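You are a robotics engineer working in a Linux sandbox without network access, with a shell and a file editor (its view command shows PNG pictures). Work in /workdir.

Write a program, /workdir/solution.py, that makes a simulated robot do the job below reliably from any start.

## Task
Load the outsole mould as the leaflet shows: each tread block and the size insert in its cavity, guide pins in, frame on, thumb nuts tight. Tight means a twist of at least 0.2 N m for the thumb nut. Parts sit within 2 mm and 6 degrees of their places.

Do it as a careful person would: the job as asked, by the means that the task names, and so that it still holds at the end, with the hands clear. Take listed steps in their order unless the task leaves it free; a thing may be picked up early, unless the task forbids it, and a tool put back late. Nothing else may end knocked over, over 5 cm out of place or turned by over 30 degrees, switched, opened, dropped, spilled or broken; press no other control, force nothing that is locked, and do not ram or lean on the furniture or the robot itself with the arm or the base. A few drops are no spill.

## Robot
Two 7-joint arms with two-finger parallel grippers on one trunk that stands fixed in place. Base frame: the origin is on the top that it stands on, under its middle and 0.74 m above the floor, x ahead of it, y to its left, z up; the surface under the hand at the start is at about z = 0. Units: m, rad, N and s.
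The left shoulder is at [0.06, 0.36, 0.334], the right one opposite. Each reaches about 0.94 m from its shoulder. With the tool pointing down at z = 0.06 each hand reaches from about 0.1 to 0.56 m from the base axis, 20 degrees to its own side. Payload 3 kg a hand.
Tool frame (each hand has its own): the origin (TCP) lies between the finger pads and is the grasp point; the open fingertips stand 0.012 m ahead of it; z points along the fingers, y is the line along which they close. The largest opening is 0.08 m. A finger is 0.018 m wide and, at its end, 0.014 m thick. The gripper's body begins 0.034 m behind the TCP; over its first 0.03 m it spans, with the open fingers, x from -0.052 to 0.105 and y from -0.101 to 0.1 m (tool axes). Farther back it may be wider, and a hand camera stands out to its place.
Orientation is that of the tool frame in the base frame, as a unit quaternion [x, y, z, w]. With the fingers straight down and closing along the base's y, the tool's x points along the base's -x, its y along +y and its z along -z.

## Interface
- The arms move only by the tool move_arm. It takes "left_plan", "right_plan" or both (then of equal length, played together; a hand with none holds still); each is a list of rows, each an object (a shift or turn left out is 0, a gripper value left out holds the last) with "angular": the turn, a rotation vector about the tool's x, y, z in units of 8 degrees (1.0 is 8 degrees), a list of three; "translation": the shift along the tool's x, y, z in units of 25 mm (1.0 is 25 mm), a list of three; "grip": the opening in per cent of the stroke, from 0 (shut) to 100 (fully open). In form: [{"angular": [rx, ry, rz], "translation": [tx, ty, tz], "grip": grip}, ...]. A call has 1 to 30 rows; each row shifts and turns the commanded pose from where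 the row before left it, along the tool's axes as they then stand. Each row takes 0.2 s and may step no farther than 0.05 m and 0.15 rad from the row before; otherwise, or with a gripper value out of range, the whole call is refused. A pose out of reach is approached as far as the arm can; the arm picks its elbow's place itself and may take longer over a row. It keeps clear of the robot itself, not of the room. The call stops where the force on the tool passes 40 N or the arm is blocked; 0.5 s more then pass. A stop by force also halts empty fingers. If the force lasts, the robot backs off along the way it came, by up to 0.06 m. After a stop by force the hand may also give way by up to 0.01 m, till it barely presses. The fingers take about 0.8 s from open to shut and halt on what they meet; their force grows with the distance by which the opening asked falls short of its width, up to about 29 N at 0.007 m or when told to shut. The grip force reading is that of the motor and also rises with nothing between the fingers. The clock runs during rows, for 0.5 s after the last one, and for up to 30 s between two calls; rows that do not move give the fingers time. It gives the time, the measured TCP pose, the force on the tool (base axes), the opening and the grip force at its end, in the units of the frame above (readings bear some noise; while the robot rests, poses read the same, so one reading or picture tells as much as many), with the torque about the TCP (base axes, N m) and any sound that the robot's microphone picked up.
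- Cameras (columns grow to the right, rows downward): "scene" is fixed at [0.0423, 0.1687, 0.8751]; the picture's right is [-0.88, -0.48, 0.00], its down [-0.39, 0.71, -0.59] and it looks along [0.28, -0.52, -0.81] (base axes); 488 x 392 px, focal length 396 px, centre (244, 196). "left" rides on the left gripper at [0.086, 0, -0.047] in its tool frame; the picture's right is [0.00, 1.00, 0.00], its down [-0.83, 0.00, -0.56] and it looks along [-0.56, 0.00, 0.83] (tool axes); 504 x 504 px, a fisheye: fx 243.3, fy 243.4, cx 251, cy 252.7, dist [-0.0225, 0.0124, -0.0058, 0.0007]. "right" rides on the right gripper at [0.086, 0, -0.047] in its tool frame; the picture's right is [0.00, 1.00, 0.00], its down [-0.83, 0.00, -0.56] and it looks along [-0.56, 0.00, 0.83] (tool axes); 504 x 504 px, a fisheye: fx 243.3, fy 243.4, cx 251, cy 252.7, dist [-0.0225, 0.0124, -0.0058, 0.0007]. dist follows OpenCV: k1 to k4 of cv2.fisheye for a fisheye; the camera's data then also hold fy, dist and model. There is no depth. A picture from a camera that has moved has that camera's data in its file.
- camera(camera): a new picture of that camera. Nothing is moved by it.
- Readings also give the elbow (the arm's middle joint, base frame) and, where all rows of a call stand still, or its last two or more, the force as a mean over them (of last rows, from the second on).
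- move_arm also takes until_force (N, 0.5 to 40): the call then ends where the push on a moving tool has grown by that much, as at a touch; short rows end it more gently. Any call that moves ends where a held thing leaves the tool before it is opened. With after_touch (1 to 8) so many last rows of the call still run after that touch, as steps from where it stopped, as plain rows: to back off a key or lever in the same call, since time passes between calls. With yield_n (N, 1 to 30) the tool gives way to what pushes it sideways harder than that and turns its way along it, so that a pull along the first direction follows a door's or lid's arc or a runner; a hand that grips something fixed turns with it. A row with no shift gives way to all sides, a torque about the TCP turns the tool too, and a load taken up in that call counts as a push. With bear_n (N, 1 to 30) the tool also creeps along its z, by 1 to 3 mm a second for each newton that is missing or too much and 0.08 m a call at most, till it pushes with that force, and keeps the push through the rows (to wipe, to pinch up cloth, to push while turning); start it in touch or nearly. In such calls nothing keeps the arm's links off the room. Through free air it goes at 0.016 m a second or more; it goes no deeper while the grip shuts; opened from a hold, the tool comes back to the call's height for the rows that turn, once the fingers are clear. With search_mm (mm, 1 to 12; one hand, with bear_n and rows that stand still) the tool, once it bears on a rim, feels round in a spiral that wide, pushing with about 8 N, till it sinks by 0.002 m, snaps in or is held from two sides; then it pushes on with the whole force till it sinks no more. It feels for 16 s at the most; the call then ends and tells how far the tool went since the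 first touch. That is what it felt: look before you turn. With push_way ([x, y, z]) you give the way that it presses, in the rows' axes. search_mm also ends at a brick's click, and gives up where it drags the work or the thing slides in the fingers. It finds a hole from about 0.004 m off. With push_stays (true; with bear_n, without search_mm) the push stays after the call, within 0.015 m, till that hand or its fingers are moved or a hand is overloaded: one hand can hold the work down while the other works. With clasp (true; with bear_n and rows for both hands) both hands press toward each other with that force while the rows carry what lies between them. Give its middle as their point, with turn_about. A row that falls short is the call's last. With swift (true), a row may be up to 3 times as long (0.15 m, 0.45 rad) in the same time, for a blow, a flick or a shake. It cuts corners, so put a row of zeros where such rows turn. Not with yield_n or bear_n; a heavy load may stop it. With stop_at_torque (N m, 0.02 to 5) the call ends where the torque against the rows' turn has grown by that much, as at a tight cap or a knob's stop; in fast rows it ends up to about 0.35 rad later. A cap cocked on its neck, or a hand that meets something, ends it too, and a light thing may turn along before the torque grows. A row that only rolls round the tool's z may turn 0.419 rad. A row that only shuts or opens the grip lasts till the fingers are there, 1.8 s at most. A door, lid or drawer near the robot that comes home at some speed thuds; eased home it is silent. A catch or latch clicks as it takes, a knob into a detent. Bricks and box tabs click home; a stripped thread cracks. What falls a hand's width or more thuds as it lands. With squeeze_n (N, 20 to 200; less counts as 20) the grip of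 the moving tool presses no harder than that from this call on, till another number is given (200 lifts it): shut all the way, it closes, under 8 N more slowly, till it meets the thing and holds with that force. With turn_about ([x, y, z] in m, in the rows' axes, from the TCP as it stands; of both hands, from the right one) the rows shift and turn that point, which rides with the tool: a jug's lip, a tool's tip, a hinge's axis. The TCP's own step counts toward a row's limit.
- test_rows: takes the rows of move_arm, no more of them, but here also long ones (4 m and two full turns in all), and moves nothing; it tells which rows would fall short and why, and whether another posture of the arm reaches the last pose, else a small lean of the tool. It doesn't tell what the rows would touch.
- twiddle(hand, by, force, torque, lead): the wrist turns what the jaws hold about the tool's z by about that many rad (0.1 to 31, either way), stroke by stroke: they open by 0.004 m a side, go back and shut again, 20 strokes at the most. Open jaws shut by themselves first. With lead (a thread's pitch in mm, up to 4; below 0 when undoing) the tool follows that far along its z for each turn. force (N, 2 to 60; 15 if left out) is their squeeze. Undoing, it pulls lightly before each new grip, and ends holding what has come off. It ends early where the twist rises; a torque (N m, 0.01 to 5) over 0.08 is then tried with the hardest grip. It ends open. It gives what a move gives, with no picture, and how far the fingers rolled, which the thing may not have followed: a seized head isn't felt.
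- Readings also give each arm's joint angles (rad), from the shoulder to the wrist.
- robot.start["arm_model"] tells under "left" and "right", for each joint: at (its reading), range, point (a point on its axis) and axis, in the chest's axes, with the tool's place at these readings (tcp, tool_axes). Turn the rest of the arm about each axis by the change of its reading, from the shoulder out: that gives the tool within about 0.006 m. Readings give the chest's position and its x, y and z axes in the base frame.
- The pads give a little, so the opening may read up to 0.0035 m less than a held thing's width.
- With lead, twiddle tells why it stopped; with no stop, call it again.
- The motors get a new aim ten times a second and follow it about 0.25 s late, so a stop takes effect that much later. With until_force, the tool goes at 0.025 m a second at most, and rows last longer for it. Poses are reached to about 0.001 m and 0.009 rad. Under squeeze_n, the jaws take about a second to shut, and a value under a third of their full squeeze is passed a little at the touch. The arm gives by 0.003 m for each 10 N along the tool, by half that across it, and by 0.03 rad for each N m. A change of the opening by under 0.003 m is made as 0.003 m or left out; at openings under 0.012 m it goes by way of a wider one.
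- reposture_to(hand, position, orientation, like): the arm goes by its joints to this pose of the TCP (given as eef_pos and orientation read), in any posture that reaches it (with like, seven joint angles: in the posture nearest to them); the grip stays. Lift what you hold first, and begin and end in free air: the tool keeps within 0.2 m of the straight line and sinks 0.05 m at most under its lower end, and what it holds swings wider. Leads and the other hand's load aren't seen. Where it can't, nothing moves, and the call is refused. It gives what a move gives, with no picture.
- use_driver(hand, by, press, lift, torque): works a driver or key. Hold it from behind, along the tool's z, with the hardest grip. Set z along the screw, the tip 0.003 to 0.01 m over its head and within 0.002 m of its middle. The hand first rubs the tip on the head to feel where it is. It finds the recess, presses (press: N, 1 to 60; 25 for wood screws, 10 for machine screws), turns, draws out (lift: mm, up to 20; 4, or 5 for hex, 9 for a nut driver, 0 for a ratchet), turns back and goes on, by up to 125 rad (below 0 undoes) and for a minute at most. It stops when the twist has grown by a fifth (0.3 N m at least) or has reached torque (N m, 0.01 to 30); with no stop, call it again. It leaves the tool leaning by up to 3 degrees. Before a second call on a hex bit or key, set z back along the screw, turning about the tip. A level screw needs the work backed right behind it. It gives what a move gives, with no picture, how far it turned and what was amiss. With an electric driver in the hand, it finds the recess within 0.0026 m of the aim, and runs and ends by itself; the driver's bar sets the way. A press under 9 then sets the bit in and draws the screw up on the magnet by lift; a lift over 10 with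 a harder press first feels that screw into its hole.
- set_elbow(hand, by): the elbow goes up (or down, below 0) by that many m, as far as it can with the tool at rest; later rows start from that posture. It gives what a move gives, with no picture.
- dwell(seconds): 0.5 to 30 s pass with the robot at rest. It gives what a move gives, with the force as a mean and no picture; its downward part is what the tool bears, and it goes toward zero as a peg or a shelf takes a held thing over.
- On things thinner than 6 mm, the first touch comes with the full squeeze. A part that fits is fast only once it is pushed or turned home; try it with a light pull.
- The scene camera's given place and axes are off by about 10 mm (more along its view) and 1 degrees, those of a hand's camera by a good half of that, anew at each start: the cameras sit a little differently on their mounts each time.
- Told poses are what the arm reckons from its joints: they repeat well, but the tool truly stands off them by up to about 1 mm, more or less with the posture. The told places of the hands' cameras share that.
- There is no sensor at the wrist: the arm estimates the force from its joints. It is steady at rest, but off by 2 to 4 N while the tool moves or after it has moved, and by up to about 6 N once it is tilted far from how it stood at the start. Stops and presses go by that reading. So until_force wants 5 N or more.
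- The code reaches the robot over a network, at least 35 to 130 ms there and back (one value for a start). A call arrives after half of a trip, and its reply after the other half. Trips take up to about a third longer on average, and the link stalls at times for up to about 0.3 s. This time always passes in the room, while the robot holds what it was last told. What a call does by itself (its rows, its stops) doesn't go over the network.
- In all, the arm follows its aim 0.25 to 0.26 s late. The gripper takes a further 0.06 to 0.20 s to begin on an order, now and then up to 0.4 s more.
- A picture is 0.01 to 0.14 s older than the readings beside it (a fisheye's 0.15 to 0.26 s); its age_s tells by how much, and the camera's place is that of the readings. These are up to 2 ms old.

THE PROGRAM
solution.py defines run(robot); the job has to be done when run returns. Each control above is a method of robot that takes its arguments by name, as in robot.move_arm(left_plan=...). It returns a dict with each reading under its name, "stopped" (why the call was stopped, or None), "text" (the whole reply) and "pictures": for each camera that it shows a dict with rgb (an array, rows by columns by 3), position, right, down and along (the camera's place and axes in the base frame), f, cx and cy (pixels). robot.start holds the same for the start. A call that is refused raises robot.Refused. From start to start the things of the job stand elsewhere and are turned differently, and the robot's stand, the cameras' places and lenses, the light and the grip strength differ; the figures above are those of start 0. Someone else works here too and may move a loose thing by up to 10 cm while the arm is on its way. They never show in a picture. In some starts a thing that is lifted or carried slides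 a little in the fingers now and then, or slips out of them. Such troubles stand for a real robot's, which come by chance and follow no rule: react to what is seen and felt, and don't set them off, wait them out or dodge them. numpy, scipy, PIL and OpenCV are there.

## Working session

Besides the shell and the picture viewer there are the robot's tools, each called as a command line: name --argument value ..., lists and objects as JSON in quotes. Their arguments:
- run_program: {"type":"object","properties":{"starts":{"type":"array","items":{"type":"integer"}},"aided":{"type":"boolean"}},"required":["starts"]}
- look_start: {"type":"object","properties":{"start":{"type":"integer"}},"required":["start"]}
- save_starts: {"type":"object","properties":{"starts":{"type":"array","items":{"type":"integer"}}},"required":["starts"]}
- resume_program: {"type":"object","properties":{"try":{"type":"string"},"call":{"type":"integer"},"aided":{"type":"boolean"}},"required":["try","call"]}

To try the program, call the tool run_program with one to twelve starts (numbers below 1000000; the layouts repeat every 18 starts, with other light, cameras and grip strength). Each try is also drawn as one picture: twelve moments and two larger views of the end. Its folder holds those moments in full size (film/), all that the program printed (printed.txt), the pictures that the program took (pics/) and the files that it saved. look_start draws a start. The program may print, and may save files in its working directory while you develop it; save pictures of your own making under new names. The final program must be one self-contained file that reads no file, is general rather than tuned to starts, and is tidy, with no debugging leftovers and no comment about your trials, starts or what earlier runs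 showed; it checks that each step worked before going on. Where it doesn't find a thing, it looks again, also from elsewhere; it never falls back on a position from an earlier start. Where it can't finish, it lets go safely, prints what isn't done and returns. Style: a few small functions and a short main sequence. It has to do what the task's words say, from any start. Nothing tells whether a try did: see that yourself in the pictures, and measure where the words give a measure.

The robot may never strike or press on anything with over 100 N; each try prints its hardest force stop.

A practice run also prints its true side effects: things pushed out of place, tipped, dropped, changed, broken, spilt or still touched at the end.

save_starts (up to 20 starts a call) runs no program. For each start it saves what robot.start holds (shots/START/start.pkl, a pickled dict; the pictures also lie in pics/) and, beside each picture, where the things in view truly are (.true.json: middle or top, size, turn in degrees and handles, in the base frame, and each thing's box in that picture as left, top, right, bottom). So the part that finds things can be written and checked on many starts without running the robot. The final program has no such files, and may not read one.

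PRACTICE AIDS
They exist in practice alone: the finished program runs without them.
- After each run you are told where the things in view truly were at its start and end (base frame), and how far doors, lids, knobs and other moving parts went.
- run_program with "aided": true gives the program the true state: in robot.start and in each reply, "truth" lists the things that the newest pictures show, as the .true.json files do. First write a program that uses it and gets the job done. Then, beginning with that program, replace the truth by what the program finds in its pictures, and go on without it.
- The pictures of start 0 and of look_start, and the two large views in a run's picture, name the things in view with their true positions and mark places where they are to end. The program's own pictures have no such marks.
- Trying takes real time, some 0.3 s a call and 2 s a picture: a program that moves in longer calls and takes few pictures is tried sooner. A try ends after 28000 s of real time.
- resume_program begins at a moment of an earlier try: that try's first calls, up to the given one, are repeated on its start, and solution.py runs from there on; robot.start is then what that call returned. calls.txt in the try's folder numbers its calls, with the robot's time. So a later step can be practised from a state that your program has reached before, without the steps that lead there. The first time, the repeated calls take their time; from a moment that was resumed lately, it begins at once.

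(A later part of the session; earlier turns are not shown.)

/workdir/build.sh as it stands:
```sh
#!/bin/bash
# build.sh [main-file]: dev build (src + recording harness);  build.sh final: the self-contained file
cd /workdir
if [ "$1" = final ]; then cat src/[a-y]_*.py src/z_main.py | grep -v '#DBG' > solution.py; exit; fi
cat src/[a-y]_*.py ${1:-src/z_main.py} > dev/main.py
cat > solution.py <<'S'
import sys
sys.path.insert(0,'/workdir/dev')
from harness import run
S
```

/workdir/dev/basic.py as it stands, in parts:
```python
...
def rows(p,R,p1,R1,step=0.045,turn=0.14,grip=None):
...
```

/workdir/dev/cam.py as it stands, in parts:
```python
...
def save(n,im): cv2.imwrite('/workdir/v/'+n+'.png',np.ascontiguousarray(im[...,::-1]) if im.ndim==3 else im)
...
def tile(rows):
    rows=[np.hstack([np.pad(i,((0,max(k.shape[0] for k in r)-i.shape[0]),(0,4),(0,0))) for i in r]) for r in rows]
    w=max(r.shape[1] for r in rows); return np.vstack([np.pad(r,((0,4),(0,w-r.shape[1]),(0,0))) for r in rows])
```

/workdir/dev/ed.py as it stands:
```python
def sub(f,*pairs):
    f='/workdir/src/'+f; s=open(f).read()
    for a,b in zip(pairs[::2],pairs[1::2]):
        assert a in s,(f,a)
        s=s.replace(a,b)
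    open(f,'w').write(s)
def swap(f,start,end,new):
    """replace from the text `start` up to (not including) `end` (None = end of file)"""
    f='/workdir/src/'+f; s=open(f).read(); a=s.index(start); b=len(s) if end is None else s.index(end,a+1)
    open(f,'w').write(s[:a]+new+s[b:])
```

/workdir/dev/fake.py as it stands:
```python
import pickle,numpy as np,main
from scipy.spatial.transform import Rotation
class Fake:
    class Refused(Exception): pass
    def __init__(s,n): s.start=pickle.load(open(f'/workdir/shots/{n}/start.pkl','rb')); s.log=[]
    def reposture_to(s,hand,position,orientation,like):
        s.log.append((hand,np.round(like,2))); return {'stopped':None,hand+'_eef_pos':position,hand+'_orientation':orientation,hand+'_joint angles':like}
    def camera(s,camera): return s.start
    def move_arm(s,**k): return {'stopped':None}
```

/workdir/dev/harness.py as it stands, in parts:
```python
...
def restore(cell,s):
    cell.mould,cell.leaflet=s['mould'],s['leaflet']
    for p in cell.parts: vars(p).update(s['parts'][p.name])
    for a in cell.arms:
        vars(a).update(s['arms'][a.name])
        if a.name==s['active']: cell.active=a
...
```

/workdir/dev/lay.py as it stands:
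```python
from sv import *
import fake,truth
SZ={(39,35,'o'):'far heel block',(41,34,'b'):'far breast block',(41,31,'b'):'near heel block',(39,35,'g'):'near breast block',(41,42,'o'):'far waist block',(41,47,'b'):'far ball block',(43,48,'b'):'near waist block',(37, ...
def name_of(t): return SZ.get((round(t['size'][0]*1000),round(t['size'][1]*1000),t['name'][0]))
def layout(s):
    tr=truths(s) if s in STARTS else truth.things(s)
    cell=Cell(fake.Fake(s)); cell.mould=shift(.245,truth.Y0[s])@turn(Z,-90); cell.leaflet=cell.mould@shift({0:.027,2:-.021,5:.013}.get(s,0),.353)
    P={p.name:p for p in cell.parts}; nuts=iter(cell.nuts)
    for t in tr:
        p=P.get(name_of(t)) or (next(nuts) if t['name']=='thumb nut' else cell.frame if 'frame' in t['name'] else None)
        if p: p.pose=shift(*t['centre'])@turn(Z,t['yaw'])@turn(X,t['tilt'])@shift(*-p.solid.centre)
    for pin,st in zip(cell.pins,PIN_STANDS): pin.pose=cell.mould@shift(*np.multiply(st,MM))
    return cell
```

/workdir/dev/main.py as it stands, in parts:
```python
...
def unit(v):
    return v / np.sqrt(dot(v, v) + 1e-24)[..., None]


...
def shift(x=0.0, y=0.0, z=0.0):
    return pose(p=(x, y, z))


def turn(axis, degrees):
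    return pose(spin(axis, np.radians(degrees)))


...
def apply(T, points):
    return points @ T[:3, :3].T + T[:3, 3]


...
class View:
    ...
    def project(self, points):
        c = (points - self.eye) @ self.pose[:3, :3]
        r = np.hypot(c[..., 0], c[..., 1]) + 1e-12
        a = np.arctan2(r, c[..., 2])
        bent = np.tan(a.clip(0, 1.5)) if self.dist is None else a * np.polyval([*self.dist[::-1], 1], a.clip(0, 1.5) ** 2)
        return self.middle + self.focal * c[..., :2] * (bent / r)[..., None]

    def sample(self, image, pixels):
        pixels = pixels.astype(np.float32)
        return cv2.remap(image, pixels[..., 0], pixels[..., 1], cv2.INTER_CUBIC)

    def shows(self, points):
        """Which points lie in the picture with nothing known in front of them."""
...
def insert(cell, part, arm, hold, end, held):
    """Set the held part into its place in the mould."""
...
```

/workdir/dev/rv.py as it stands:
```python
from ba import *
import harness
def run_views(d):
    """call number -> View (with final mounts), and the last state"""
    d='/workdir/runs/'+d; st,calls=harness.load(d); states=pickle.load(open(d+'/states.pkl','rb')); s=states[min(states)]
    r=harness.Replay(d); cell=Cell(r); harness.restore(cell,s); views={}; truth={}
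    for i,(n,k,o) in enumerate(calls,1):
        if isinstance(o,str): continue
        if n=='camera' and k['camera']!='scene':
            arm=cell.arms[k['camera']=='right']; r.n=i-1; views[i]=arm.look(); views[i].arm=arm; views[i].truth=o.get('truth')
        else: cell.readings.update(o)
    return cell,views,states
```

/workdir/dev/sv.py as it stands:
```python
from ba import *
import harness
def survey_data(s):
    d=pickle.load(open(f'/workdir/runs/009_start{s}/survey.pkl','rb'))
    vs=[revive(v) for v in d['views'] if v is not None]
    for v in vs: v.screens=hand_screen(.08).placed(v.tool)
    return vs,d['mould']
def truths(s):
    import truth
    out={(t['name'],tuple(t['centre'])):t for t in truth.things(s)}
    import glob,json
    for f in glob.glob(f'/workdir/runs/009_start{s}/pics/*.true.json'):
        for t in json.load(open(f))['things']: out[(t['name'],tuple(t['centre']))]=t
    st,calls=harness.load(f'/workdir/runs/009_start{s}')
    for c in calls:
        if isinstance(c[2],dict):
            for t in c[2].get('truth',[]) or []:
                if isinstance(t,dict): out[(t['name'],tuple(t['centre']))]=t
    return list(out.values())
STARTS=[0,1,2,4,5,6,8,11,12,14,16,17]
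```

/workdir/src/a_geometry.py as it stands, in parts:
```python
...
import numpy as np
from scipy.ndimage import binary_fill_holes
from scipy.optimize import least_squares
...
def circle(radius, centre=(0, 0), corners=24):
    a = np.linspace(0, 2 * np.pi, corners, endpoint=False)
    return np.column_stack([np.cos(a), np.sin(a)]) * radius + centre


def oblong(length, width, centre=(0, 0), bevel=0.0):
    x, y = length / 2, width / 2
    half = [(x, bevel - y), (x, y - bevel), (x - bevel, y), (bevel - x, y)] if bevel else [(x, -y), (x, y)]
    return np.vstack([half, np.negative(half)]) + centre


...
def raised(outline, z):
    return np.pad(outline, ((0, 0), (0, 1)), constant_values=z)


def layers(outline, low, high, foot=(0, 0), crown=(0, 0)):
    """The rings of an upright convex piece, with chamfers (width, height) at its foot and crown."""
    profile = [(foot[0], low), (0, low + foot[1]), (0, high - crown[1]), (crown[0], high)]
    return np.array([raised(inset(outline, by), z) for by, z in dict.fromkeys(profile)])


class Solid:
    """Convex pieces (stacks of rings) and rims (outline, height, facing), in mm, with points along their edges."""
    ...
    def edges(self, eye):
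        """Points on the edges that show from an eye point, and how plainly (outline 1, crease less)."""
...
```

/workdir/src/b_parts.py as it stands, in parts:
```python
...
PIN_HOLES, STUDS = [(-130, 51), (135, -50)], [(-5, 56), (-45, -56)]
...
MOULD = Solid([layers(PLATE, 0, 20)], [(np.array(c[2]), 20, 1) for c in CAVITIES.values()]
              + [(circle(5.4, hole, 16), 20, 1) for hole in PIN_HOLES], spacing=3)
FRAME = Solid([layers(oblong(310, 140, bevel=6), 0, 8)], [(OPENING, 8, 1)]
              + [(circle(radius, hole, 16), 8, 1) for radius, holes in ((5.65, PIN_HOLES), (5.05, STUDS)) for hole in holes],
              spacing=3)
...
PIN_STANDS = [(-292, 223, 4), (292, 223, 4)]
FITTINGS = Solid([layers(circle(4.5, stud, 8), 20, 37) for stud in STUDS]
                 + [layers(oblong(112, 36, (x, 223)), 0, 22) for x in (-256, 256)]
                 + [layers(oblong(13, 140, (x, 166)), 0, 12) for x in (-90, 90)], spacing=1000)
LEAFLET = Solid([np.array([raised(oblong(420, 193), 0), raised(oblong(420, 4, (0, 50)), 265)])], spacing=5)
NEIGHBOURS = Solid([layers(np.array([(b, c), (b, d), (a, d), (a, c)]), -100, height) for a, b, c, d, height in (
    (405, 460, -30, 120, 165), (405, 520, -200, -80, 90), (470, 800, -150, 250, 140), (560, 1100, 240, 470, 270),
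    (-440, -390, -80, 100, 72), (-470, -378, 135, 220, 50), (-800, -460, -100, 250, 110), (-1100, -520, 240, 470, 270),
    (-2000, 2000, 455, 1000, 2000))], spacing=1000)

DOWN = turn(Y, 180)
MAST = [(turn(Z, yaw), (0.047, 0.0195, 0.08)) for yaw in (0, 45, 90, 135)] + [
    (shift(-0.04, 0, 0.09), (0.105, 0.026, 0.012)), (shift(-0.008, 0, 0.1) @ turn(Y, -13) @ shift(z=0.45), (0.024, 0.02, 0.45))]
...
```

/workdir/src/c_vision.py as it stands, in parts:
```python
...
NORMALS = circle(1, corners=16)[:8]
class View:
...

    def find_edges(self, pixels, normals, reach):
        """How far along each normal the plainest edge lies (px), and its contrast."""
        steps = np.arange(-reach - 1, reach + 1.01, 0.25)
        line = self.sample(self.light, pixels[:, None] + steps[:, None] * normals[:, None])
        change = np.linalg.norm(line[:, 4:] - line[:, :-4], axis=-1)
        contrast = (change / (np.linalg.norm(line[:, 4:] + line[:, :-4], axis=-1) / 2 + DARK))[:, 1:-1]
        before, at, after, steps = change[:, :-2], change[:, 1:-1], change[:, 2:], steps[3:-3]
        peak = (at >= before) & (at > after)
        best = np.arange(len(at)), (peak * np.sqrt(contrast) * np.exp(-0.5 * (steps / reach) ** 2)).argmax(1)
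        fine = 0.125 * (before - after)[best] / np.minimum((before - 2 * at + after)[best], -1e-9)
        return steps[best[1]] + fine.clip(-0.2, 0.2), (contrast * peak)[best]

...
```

View /workdir/v/a.png

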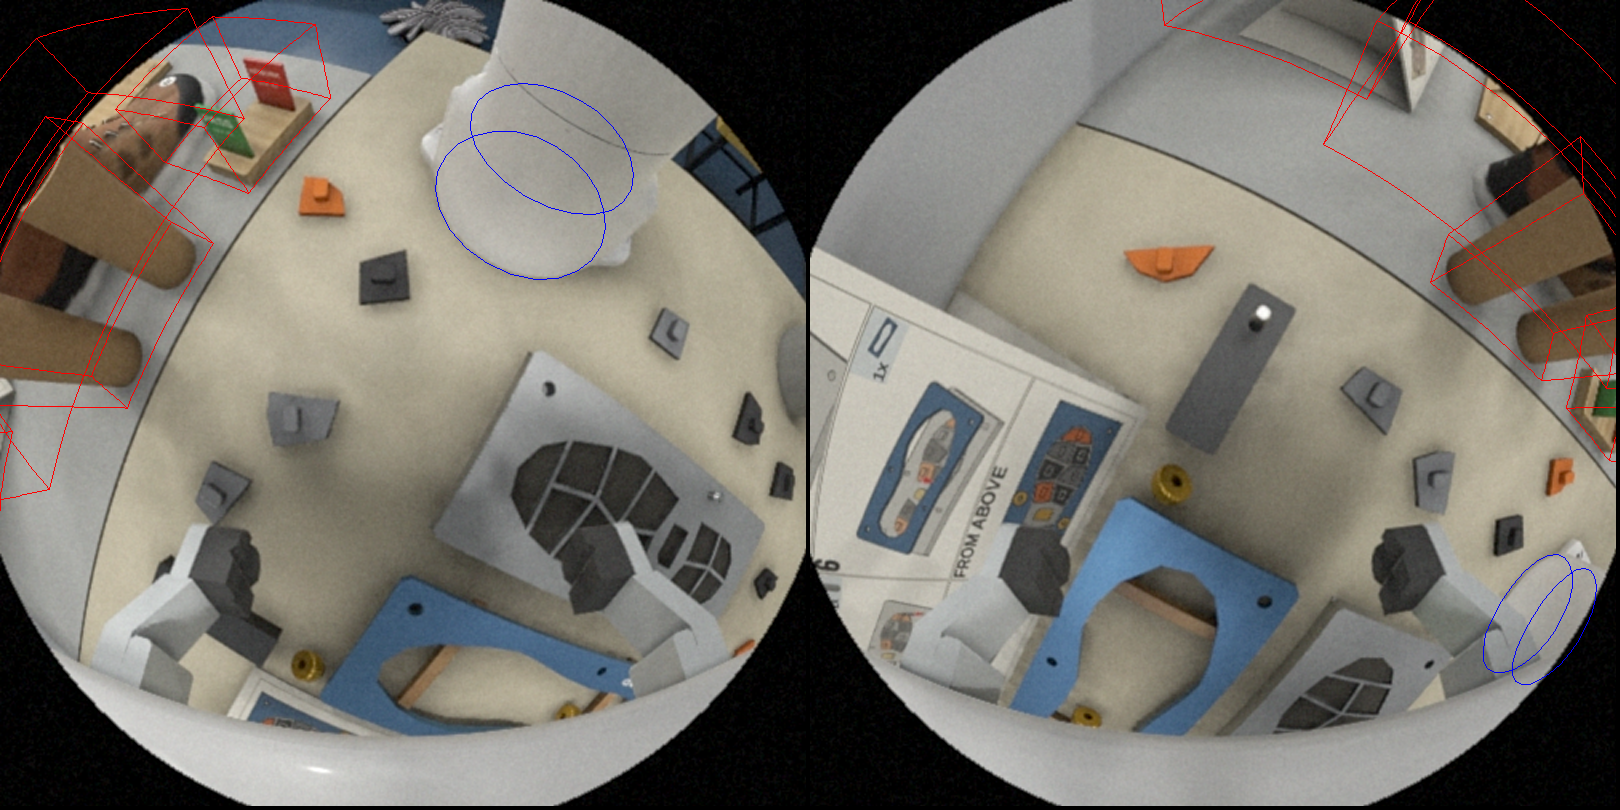

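```bash
cd /workdir/dev && cat > t40.py <<'E'
from lay import *
import sys,os
def crop(v,mould,uvz,half=.11,size=400):
    # pinhole re-projection looking at a point
    p=apply(mould,np.array(uvz)); z=unit(p-v.eye); x=unit(np.cross(z,Z)); y=np.cross(z,x); d=np.linalg.norm(p-v.eye)
    g=np.linspace(-half,half,size); P=p+g[None,:,None]*x+g[:,None,None]*y
    im=(255*(v.sample(v.rgb,v.project(P)).clip(0,255)/255)**.8).astype(np.uint8)
    def px(Q):
        Q=apply(mould,Q)-v.eye; Q=Q/(Q@z)[:,None]*d
        return (np.column_stack([Q@x,Q@y])/half*size/2+size/2)
    return np.ascontiguousarray(im),px
def draw(im,px,a,b,c,d,lo,hi,col=(255,0,0)):
    C=np.array(list(itertools.product((a,b),(c,d),(lo,hi))))*MM; P=(px(C)*16).astype(int)
    for i,j in itertools.combinations(range(8),2):
        if bin(i^j).count('1')==1: cv2.line(im,tuple(P[i]),tuple(P[j]),col,1,cv2.LINE_AA,4)
if __name__=='__main__':
    target=eval(sys.argv[1]); boxes=eval(sys.argv[2]); rows=[]
    for s in eval(sys.argv[3]):
        vs,mould=survey_data(s); mould=shift(.245,truth.Y0[s])@turn(Z,-90); p=apply(mould,np.array(target))
        vs=[v for v in vs if v.shows(p[None])[0]]; row=[]
        for v in sorted(vs,key=lambda v:np.linalg.norm(v.eye-p))[:2]:
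            im,px=crop(v,mould,target,*eval(sys.argv[4]))
            for b in boxes: draw(im,px,*b)
            row.append(im)
        rows.append(row+[np.zeros_like(row[0])]*(2-len(row)))
    os.remove('/workdir/v/a.png'); save('a',tile([sum(rows[i:i+2],[]) for i in range(0,len(rows),2)]))
E
OMP_NUM_THREADS=1 python t40.py "(.46,-.12,.03)" "[(420,480,-180,-70,0,20)]" "[4,0,12,5]" "(.11,380)"
```

```text
(no output)
```

View /workdir/v/a.png

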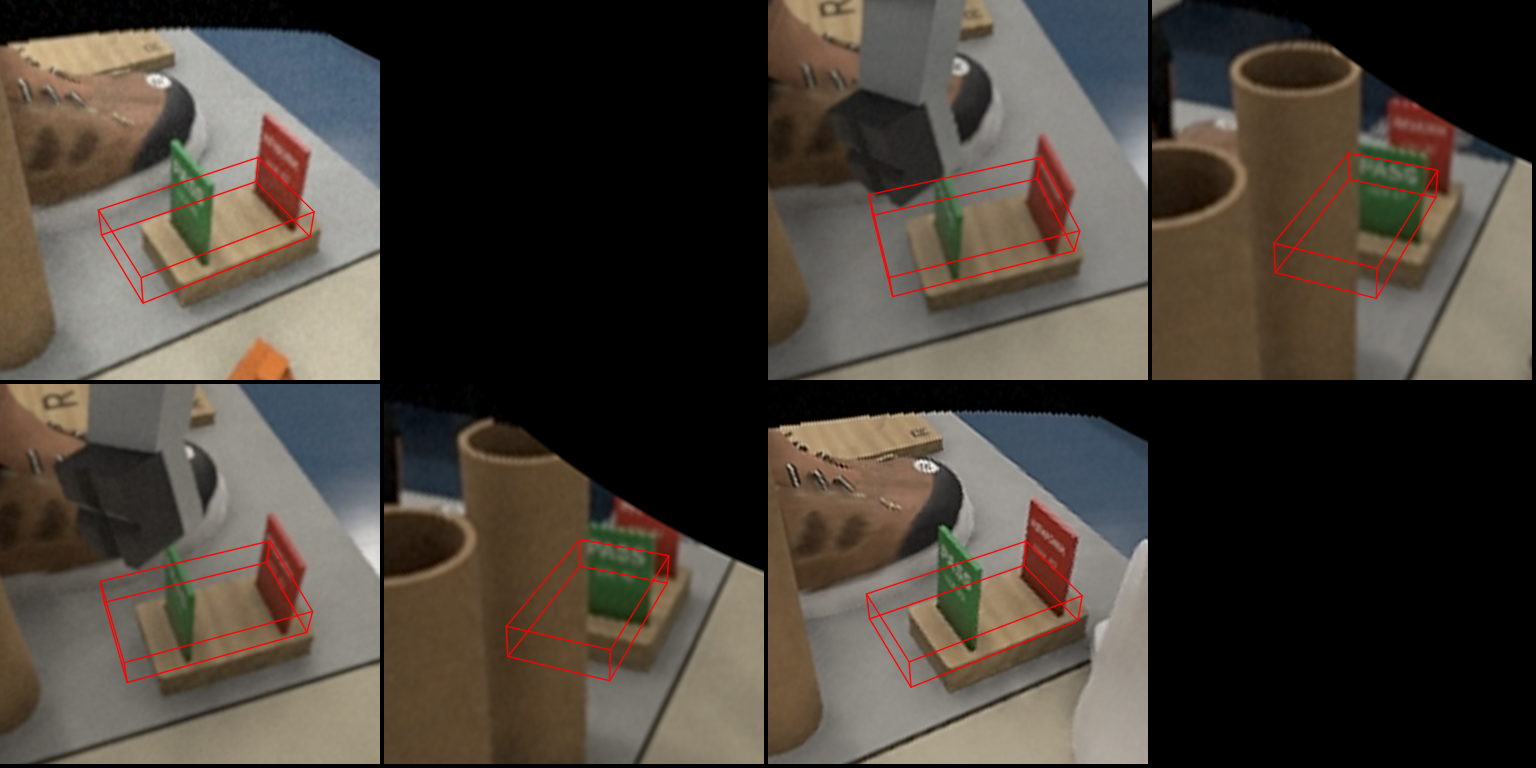

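```bash
cd /workdir/dev && OMP_NUM_THREADS=1 python t40.py "(.45,-.13,.04)" "[(412,468,-180,-88,0,18),(416,464,-106,-103,18,78,(0,0,255)),(416,464,-166,-163,18,78,(0,0,255))]" "[4,0,12,5]" "(.08,380)"
```

```text
(no output)
```

View /workdir/v/a.png

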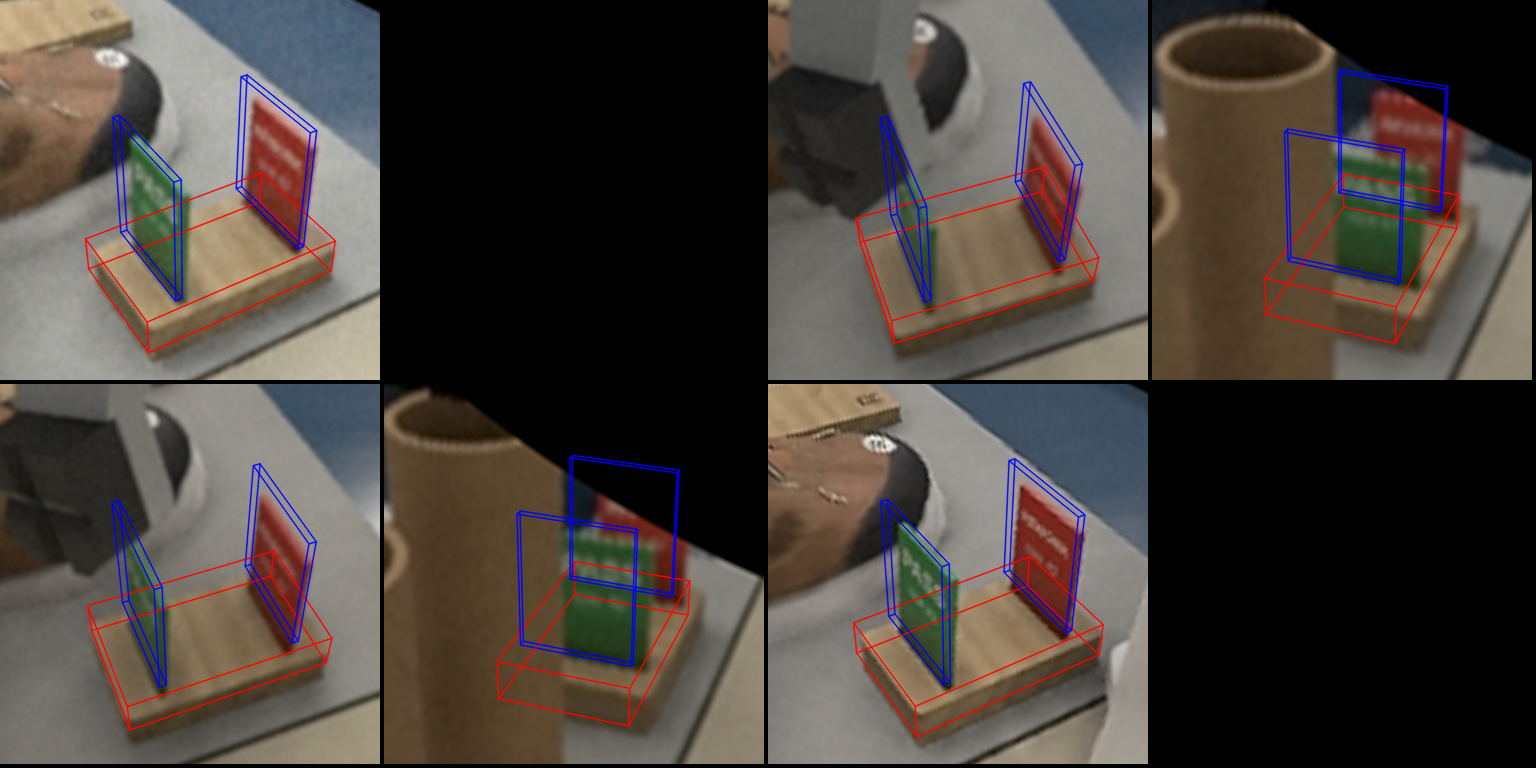

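```bash
cd /workdir/dev && OMP_NUM_THREADS=1 python t40.py "(.43,.04,.07)" "[(405,460,-30,120,0,165)]" "[4,0]" "(.15,380)" && cp ../v/a.png /tmp/1.png && OMP_NUM_THREADS=1 python t40.py "(-.42,.06,.03)" "[(-440,-390,-80,100,0,72),(-470,-378,135,220,0,50)]" "[4,0]" "(.19,380)" && cp ../v/a.png /tmp/2.png && OMP_NUM_THREADS=1 python t40.py "(.23,.36,.06)" "[(-400,400,455,456,0,100),(-210,210,254,255,0,1),(-210,210,395,396,264,265)]" "[4,5]" "(.15,380)" && python -c "
import cv2,numpy as np
cv2.imwrite('/workdir/v/b.png',np.vstack([cv2.imread(f) for f in ('/tmp/1.png','/tmp/2.png','/workdir/v/a.png')]))"
```

```text
(no output)
```

View /workdir/v/b.png

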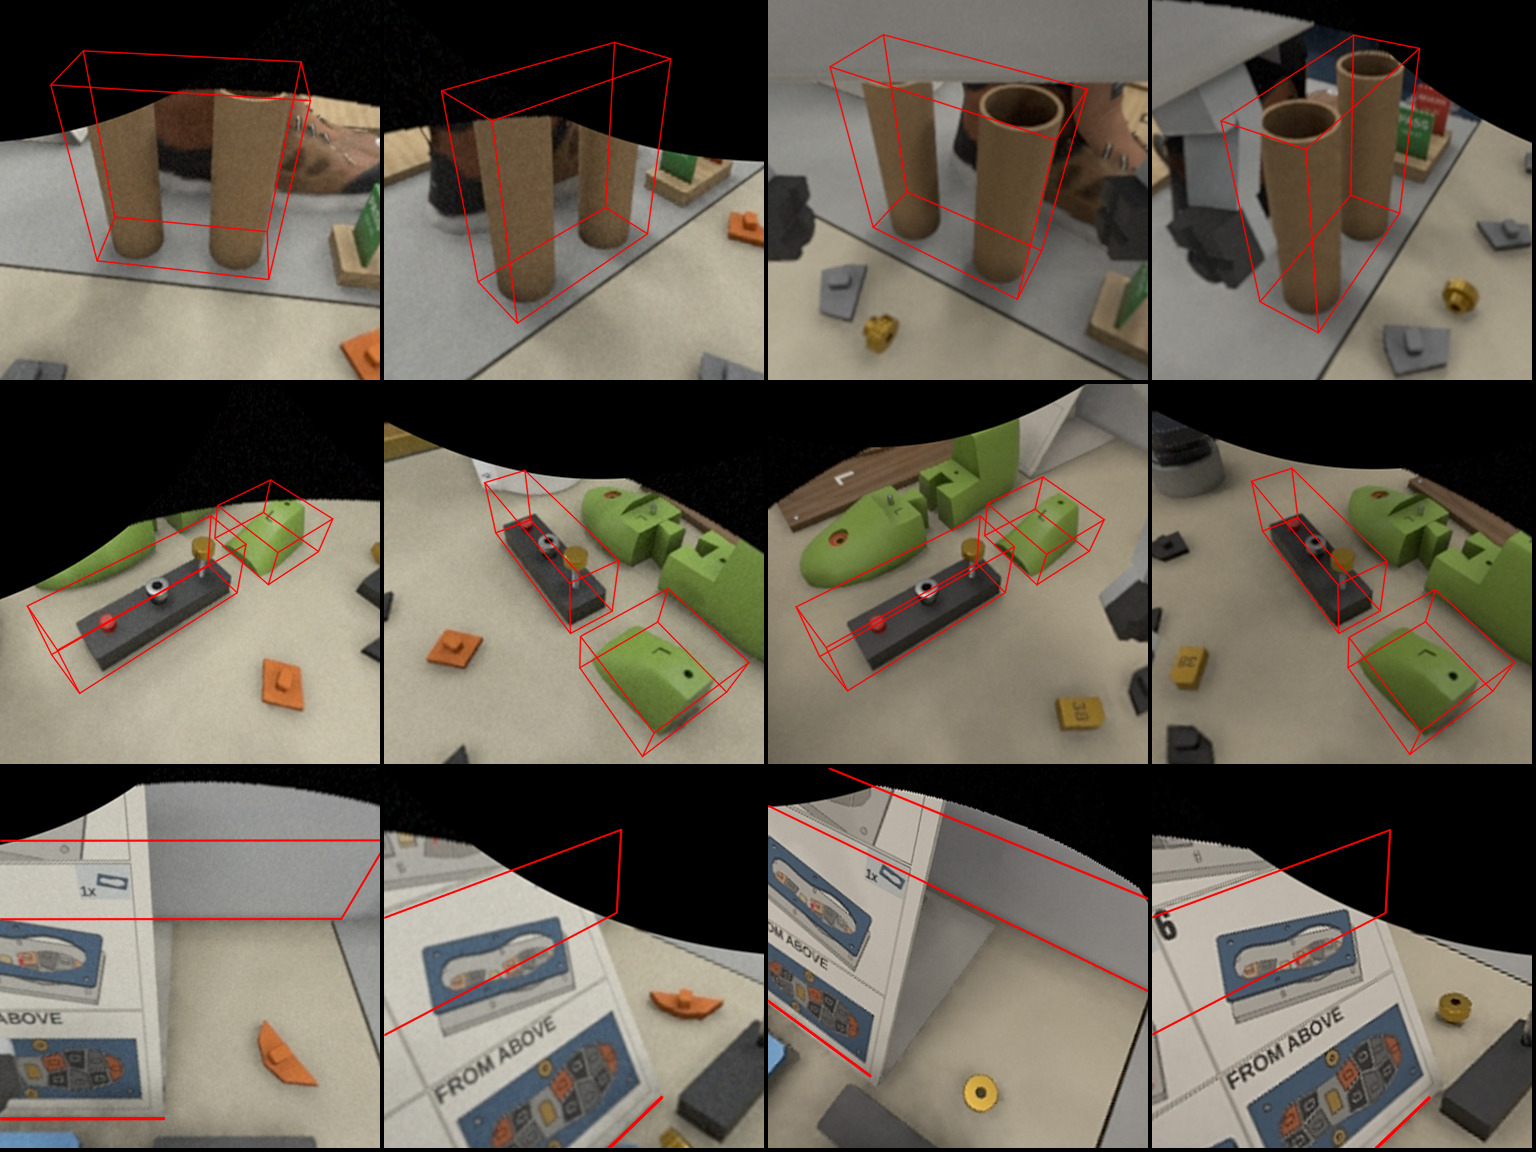

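```bash
cd /workdir && python - <<'E'
import sys; sys.path.insert(0,'dev')
from ed import *
swap('b_parts.py','FITTINGS = Solid','DOWN = turn','''FITTINGS = Solid([layers(circle(4.5, stud, 8), 20, 37) for stud in STUDS]
                 + [layers(oblong(112, 36, (x, 223)), 0, 22) for x in (-256, 256)]
                 + [layers(oblong(13, 140, (x, 166)), 0, 12) for x in (-90, 90)],
                 [(circle(5.5, stand[:2], 12), 22, 1) for stand in PIN_STANDS], spacing=3)
LEAFLET = Solid([np.array([raised(oblong(420, 193), 0), raised(oblong(420, 4, (0, 50)), 265)])], spacing=5)
NEIGHBOURS = Solid([layers(np.array([(b, c), (b, d), (a, d), (a, c)]), -100, height) for a, b, c, d, height in (
    (408, 460, -24, 114, 165), (398, 462, -182, -84, 26), (405, 458, -170, -100, 80), (470, 800, -150, 250, 140),
    (560, 1100, 240, 470, 270), (-440, -390, -72, 100, 42), (-434, -396, 60, 100, 74), (-470, -378, 135, 220, 50),
    (-800, -460, -100, 250, 110), (-1100, -520, 240, 470, 270), (-2000, 2000, 455, 1000, 2000))], spacing=1000)

''')
sub('c_vision.py','''    def find_edges(self''','''    def without(self, things):
        """The same view with the edges of known things (solids and their poses) taken out of its ridges."""
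        view, known = copy.copy(self), np.zeros(self.ridges.shape, np.uint8)
        for solid, T in things:
            _, pixels, normals, _ = self.edges(solid, T)
            known[(abs(normals @ NORMALS.T).argmax(1), *pixels.round().astype(int).T[::-1])] = 1
        view.ridges = self.ridges * (maximum_filter(known, (5, 7, 7), mode="wrap") == 0)
        return view

    def find_edges(self''')
sub('a_geometry.py','import binary_fill_holes','import binary_fill_holes, maximum_filter')
E
./build.sh; cd dev; cat > t41.py <<'E'
from rv import *
import sys,os
def things(cell):
    out=[(MOULD,cell.mould),(MOULD,shift(z=-.006)@cell.mould),(FITTINGS,cell.mould),(LEAFLET,cell.leaflet),(FRAME,shift(z=-.008)@cell.frame.pose)]
    return out+[(p.solid,p.pose) for p in cell.parts if p.pose is not None]
ims=[]
for a in sys.argv[1:]:
    r,ns=a.split(':'); cell,views,states=run_views('019_start'+r)
    for n in map(int,ns.split(',')):
        harness.restore(cell,states[max(k for k in states if k<=n)]); v=views[n]; w=v.without(things(cell))
        e=w.ridges.max(0); ims.append([(255*(v.rgb/255)**.8).astype(np.uint8),np.dstack([(e*500).clip(0,255).astype(np.uint8)]*3)])
os.remove('/workdir/v/a.png'); save('a',tile([list(x) for x in zip(*ims)]))
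E
OMP_NUM_THREADS=1 python t41.py 5:320,322 6:251
```

```text
bash:  5424 Killed                     OMP_NUM_THREADS=1 python t41.py 5:320,322 6:251
```

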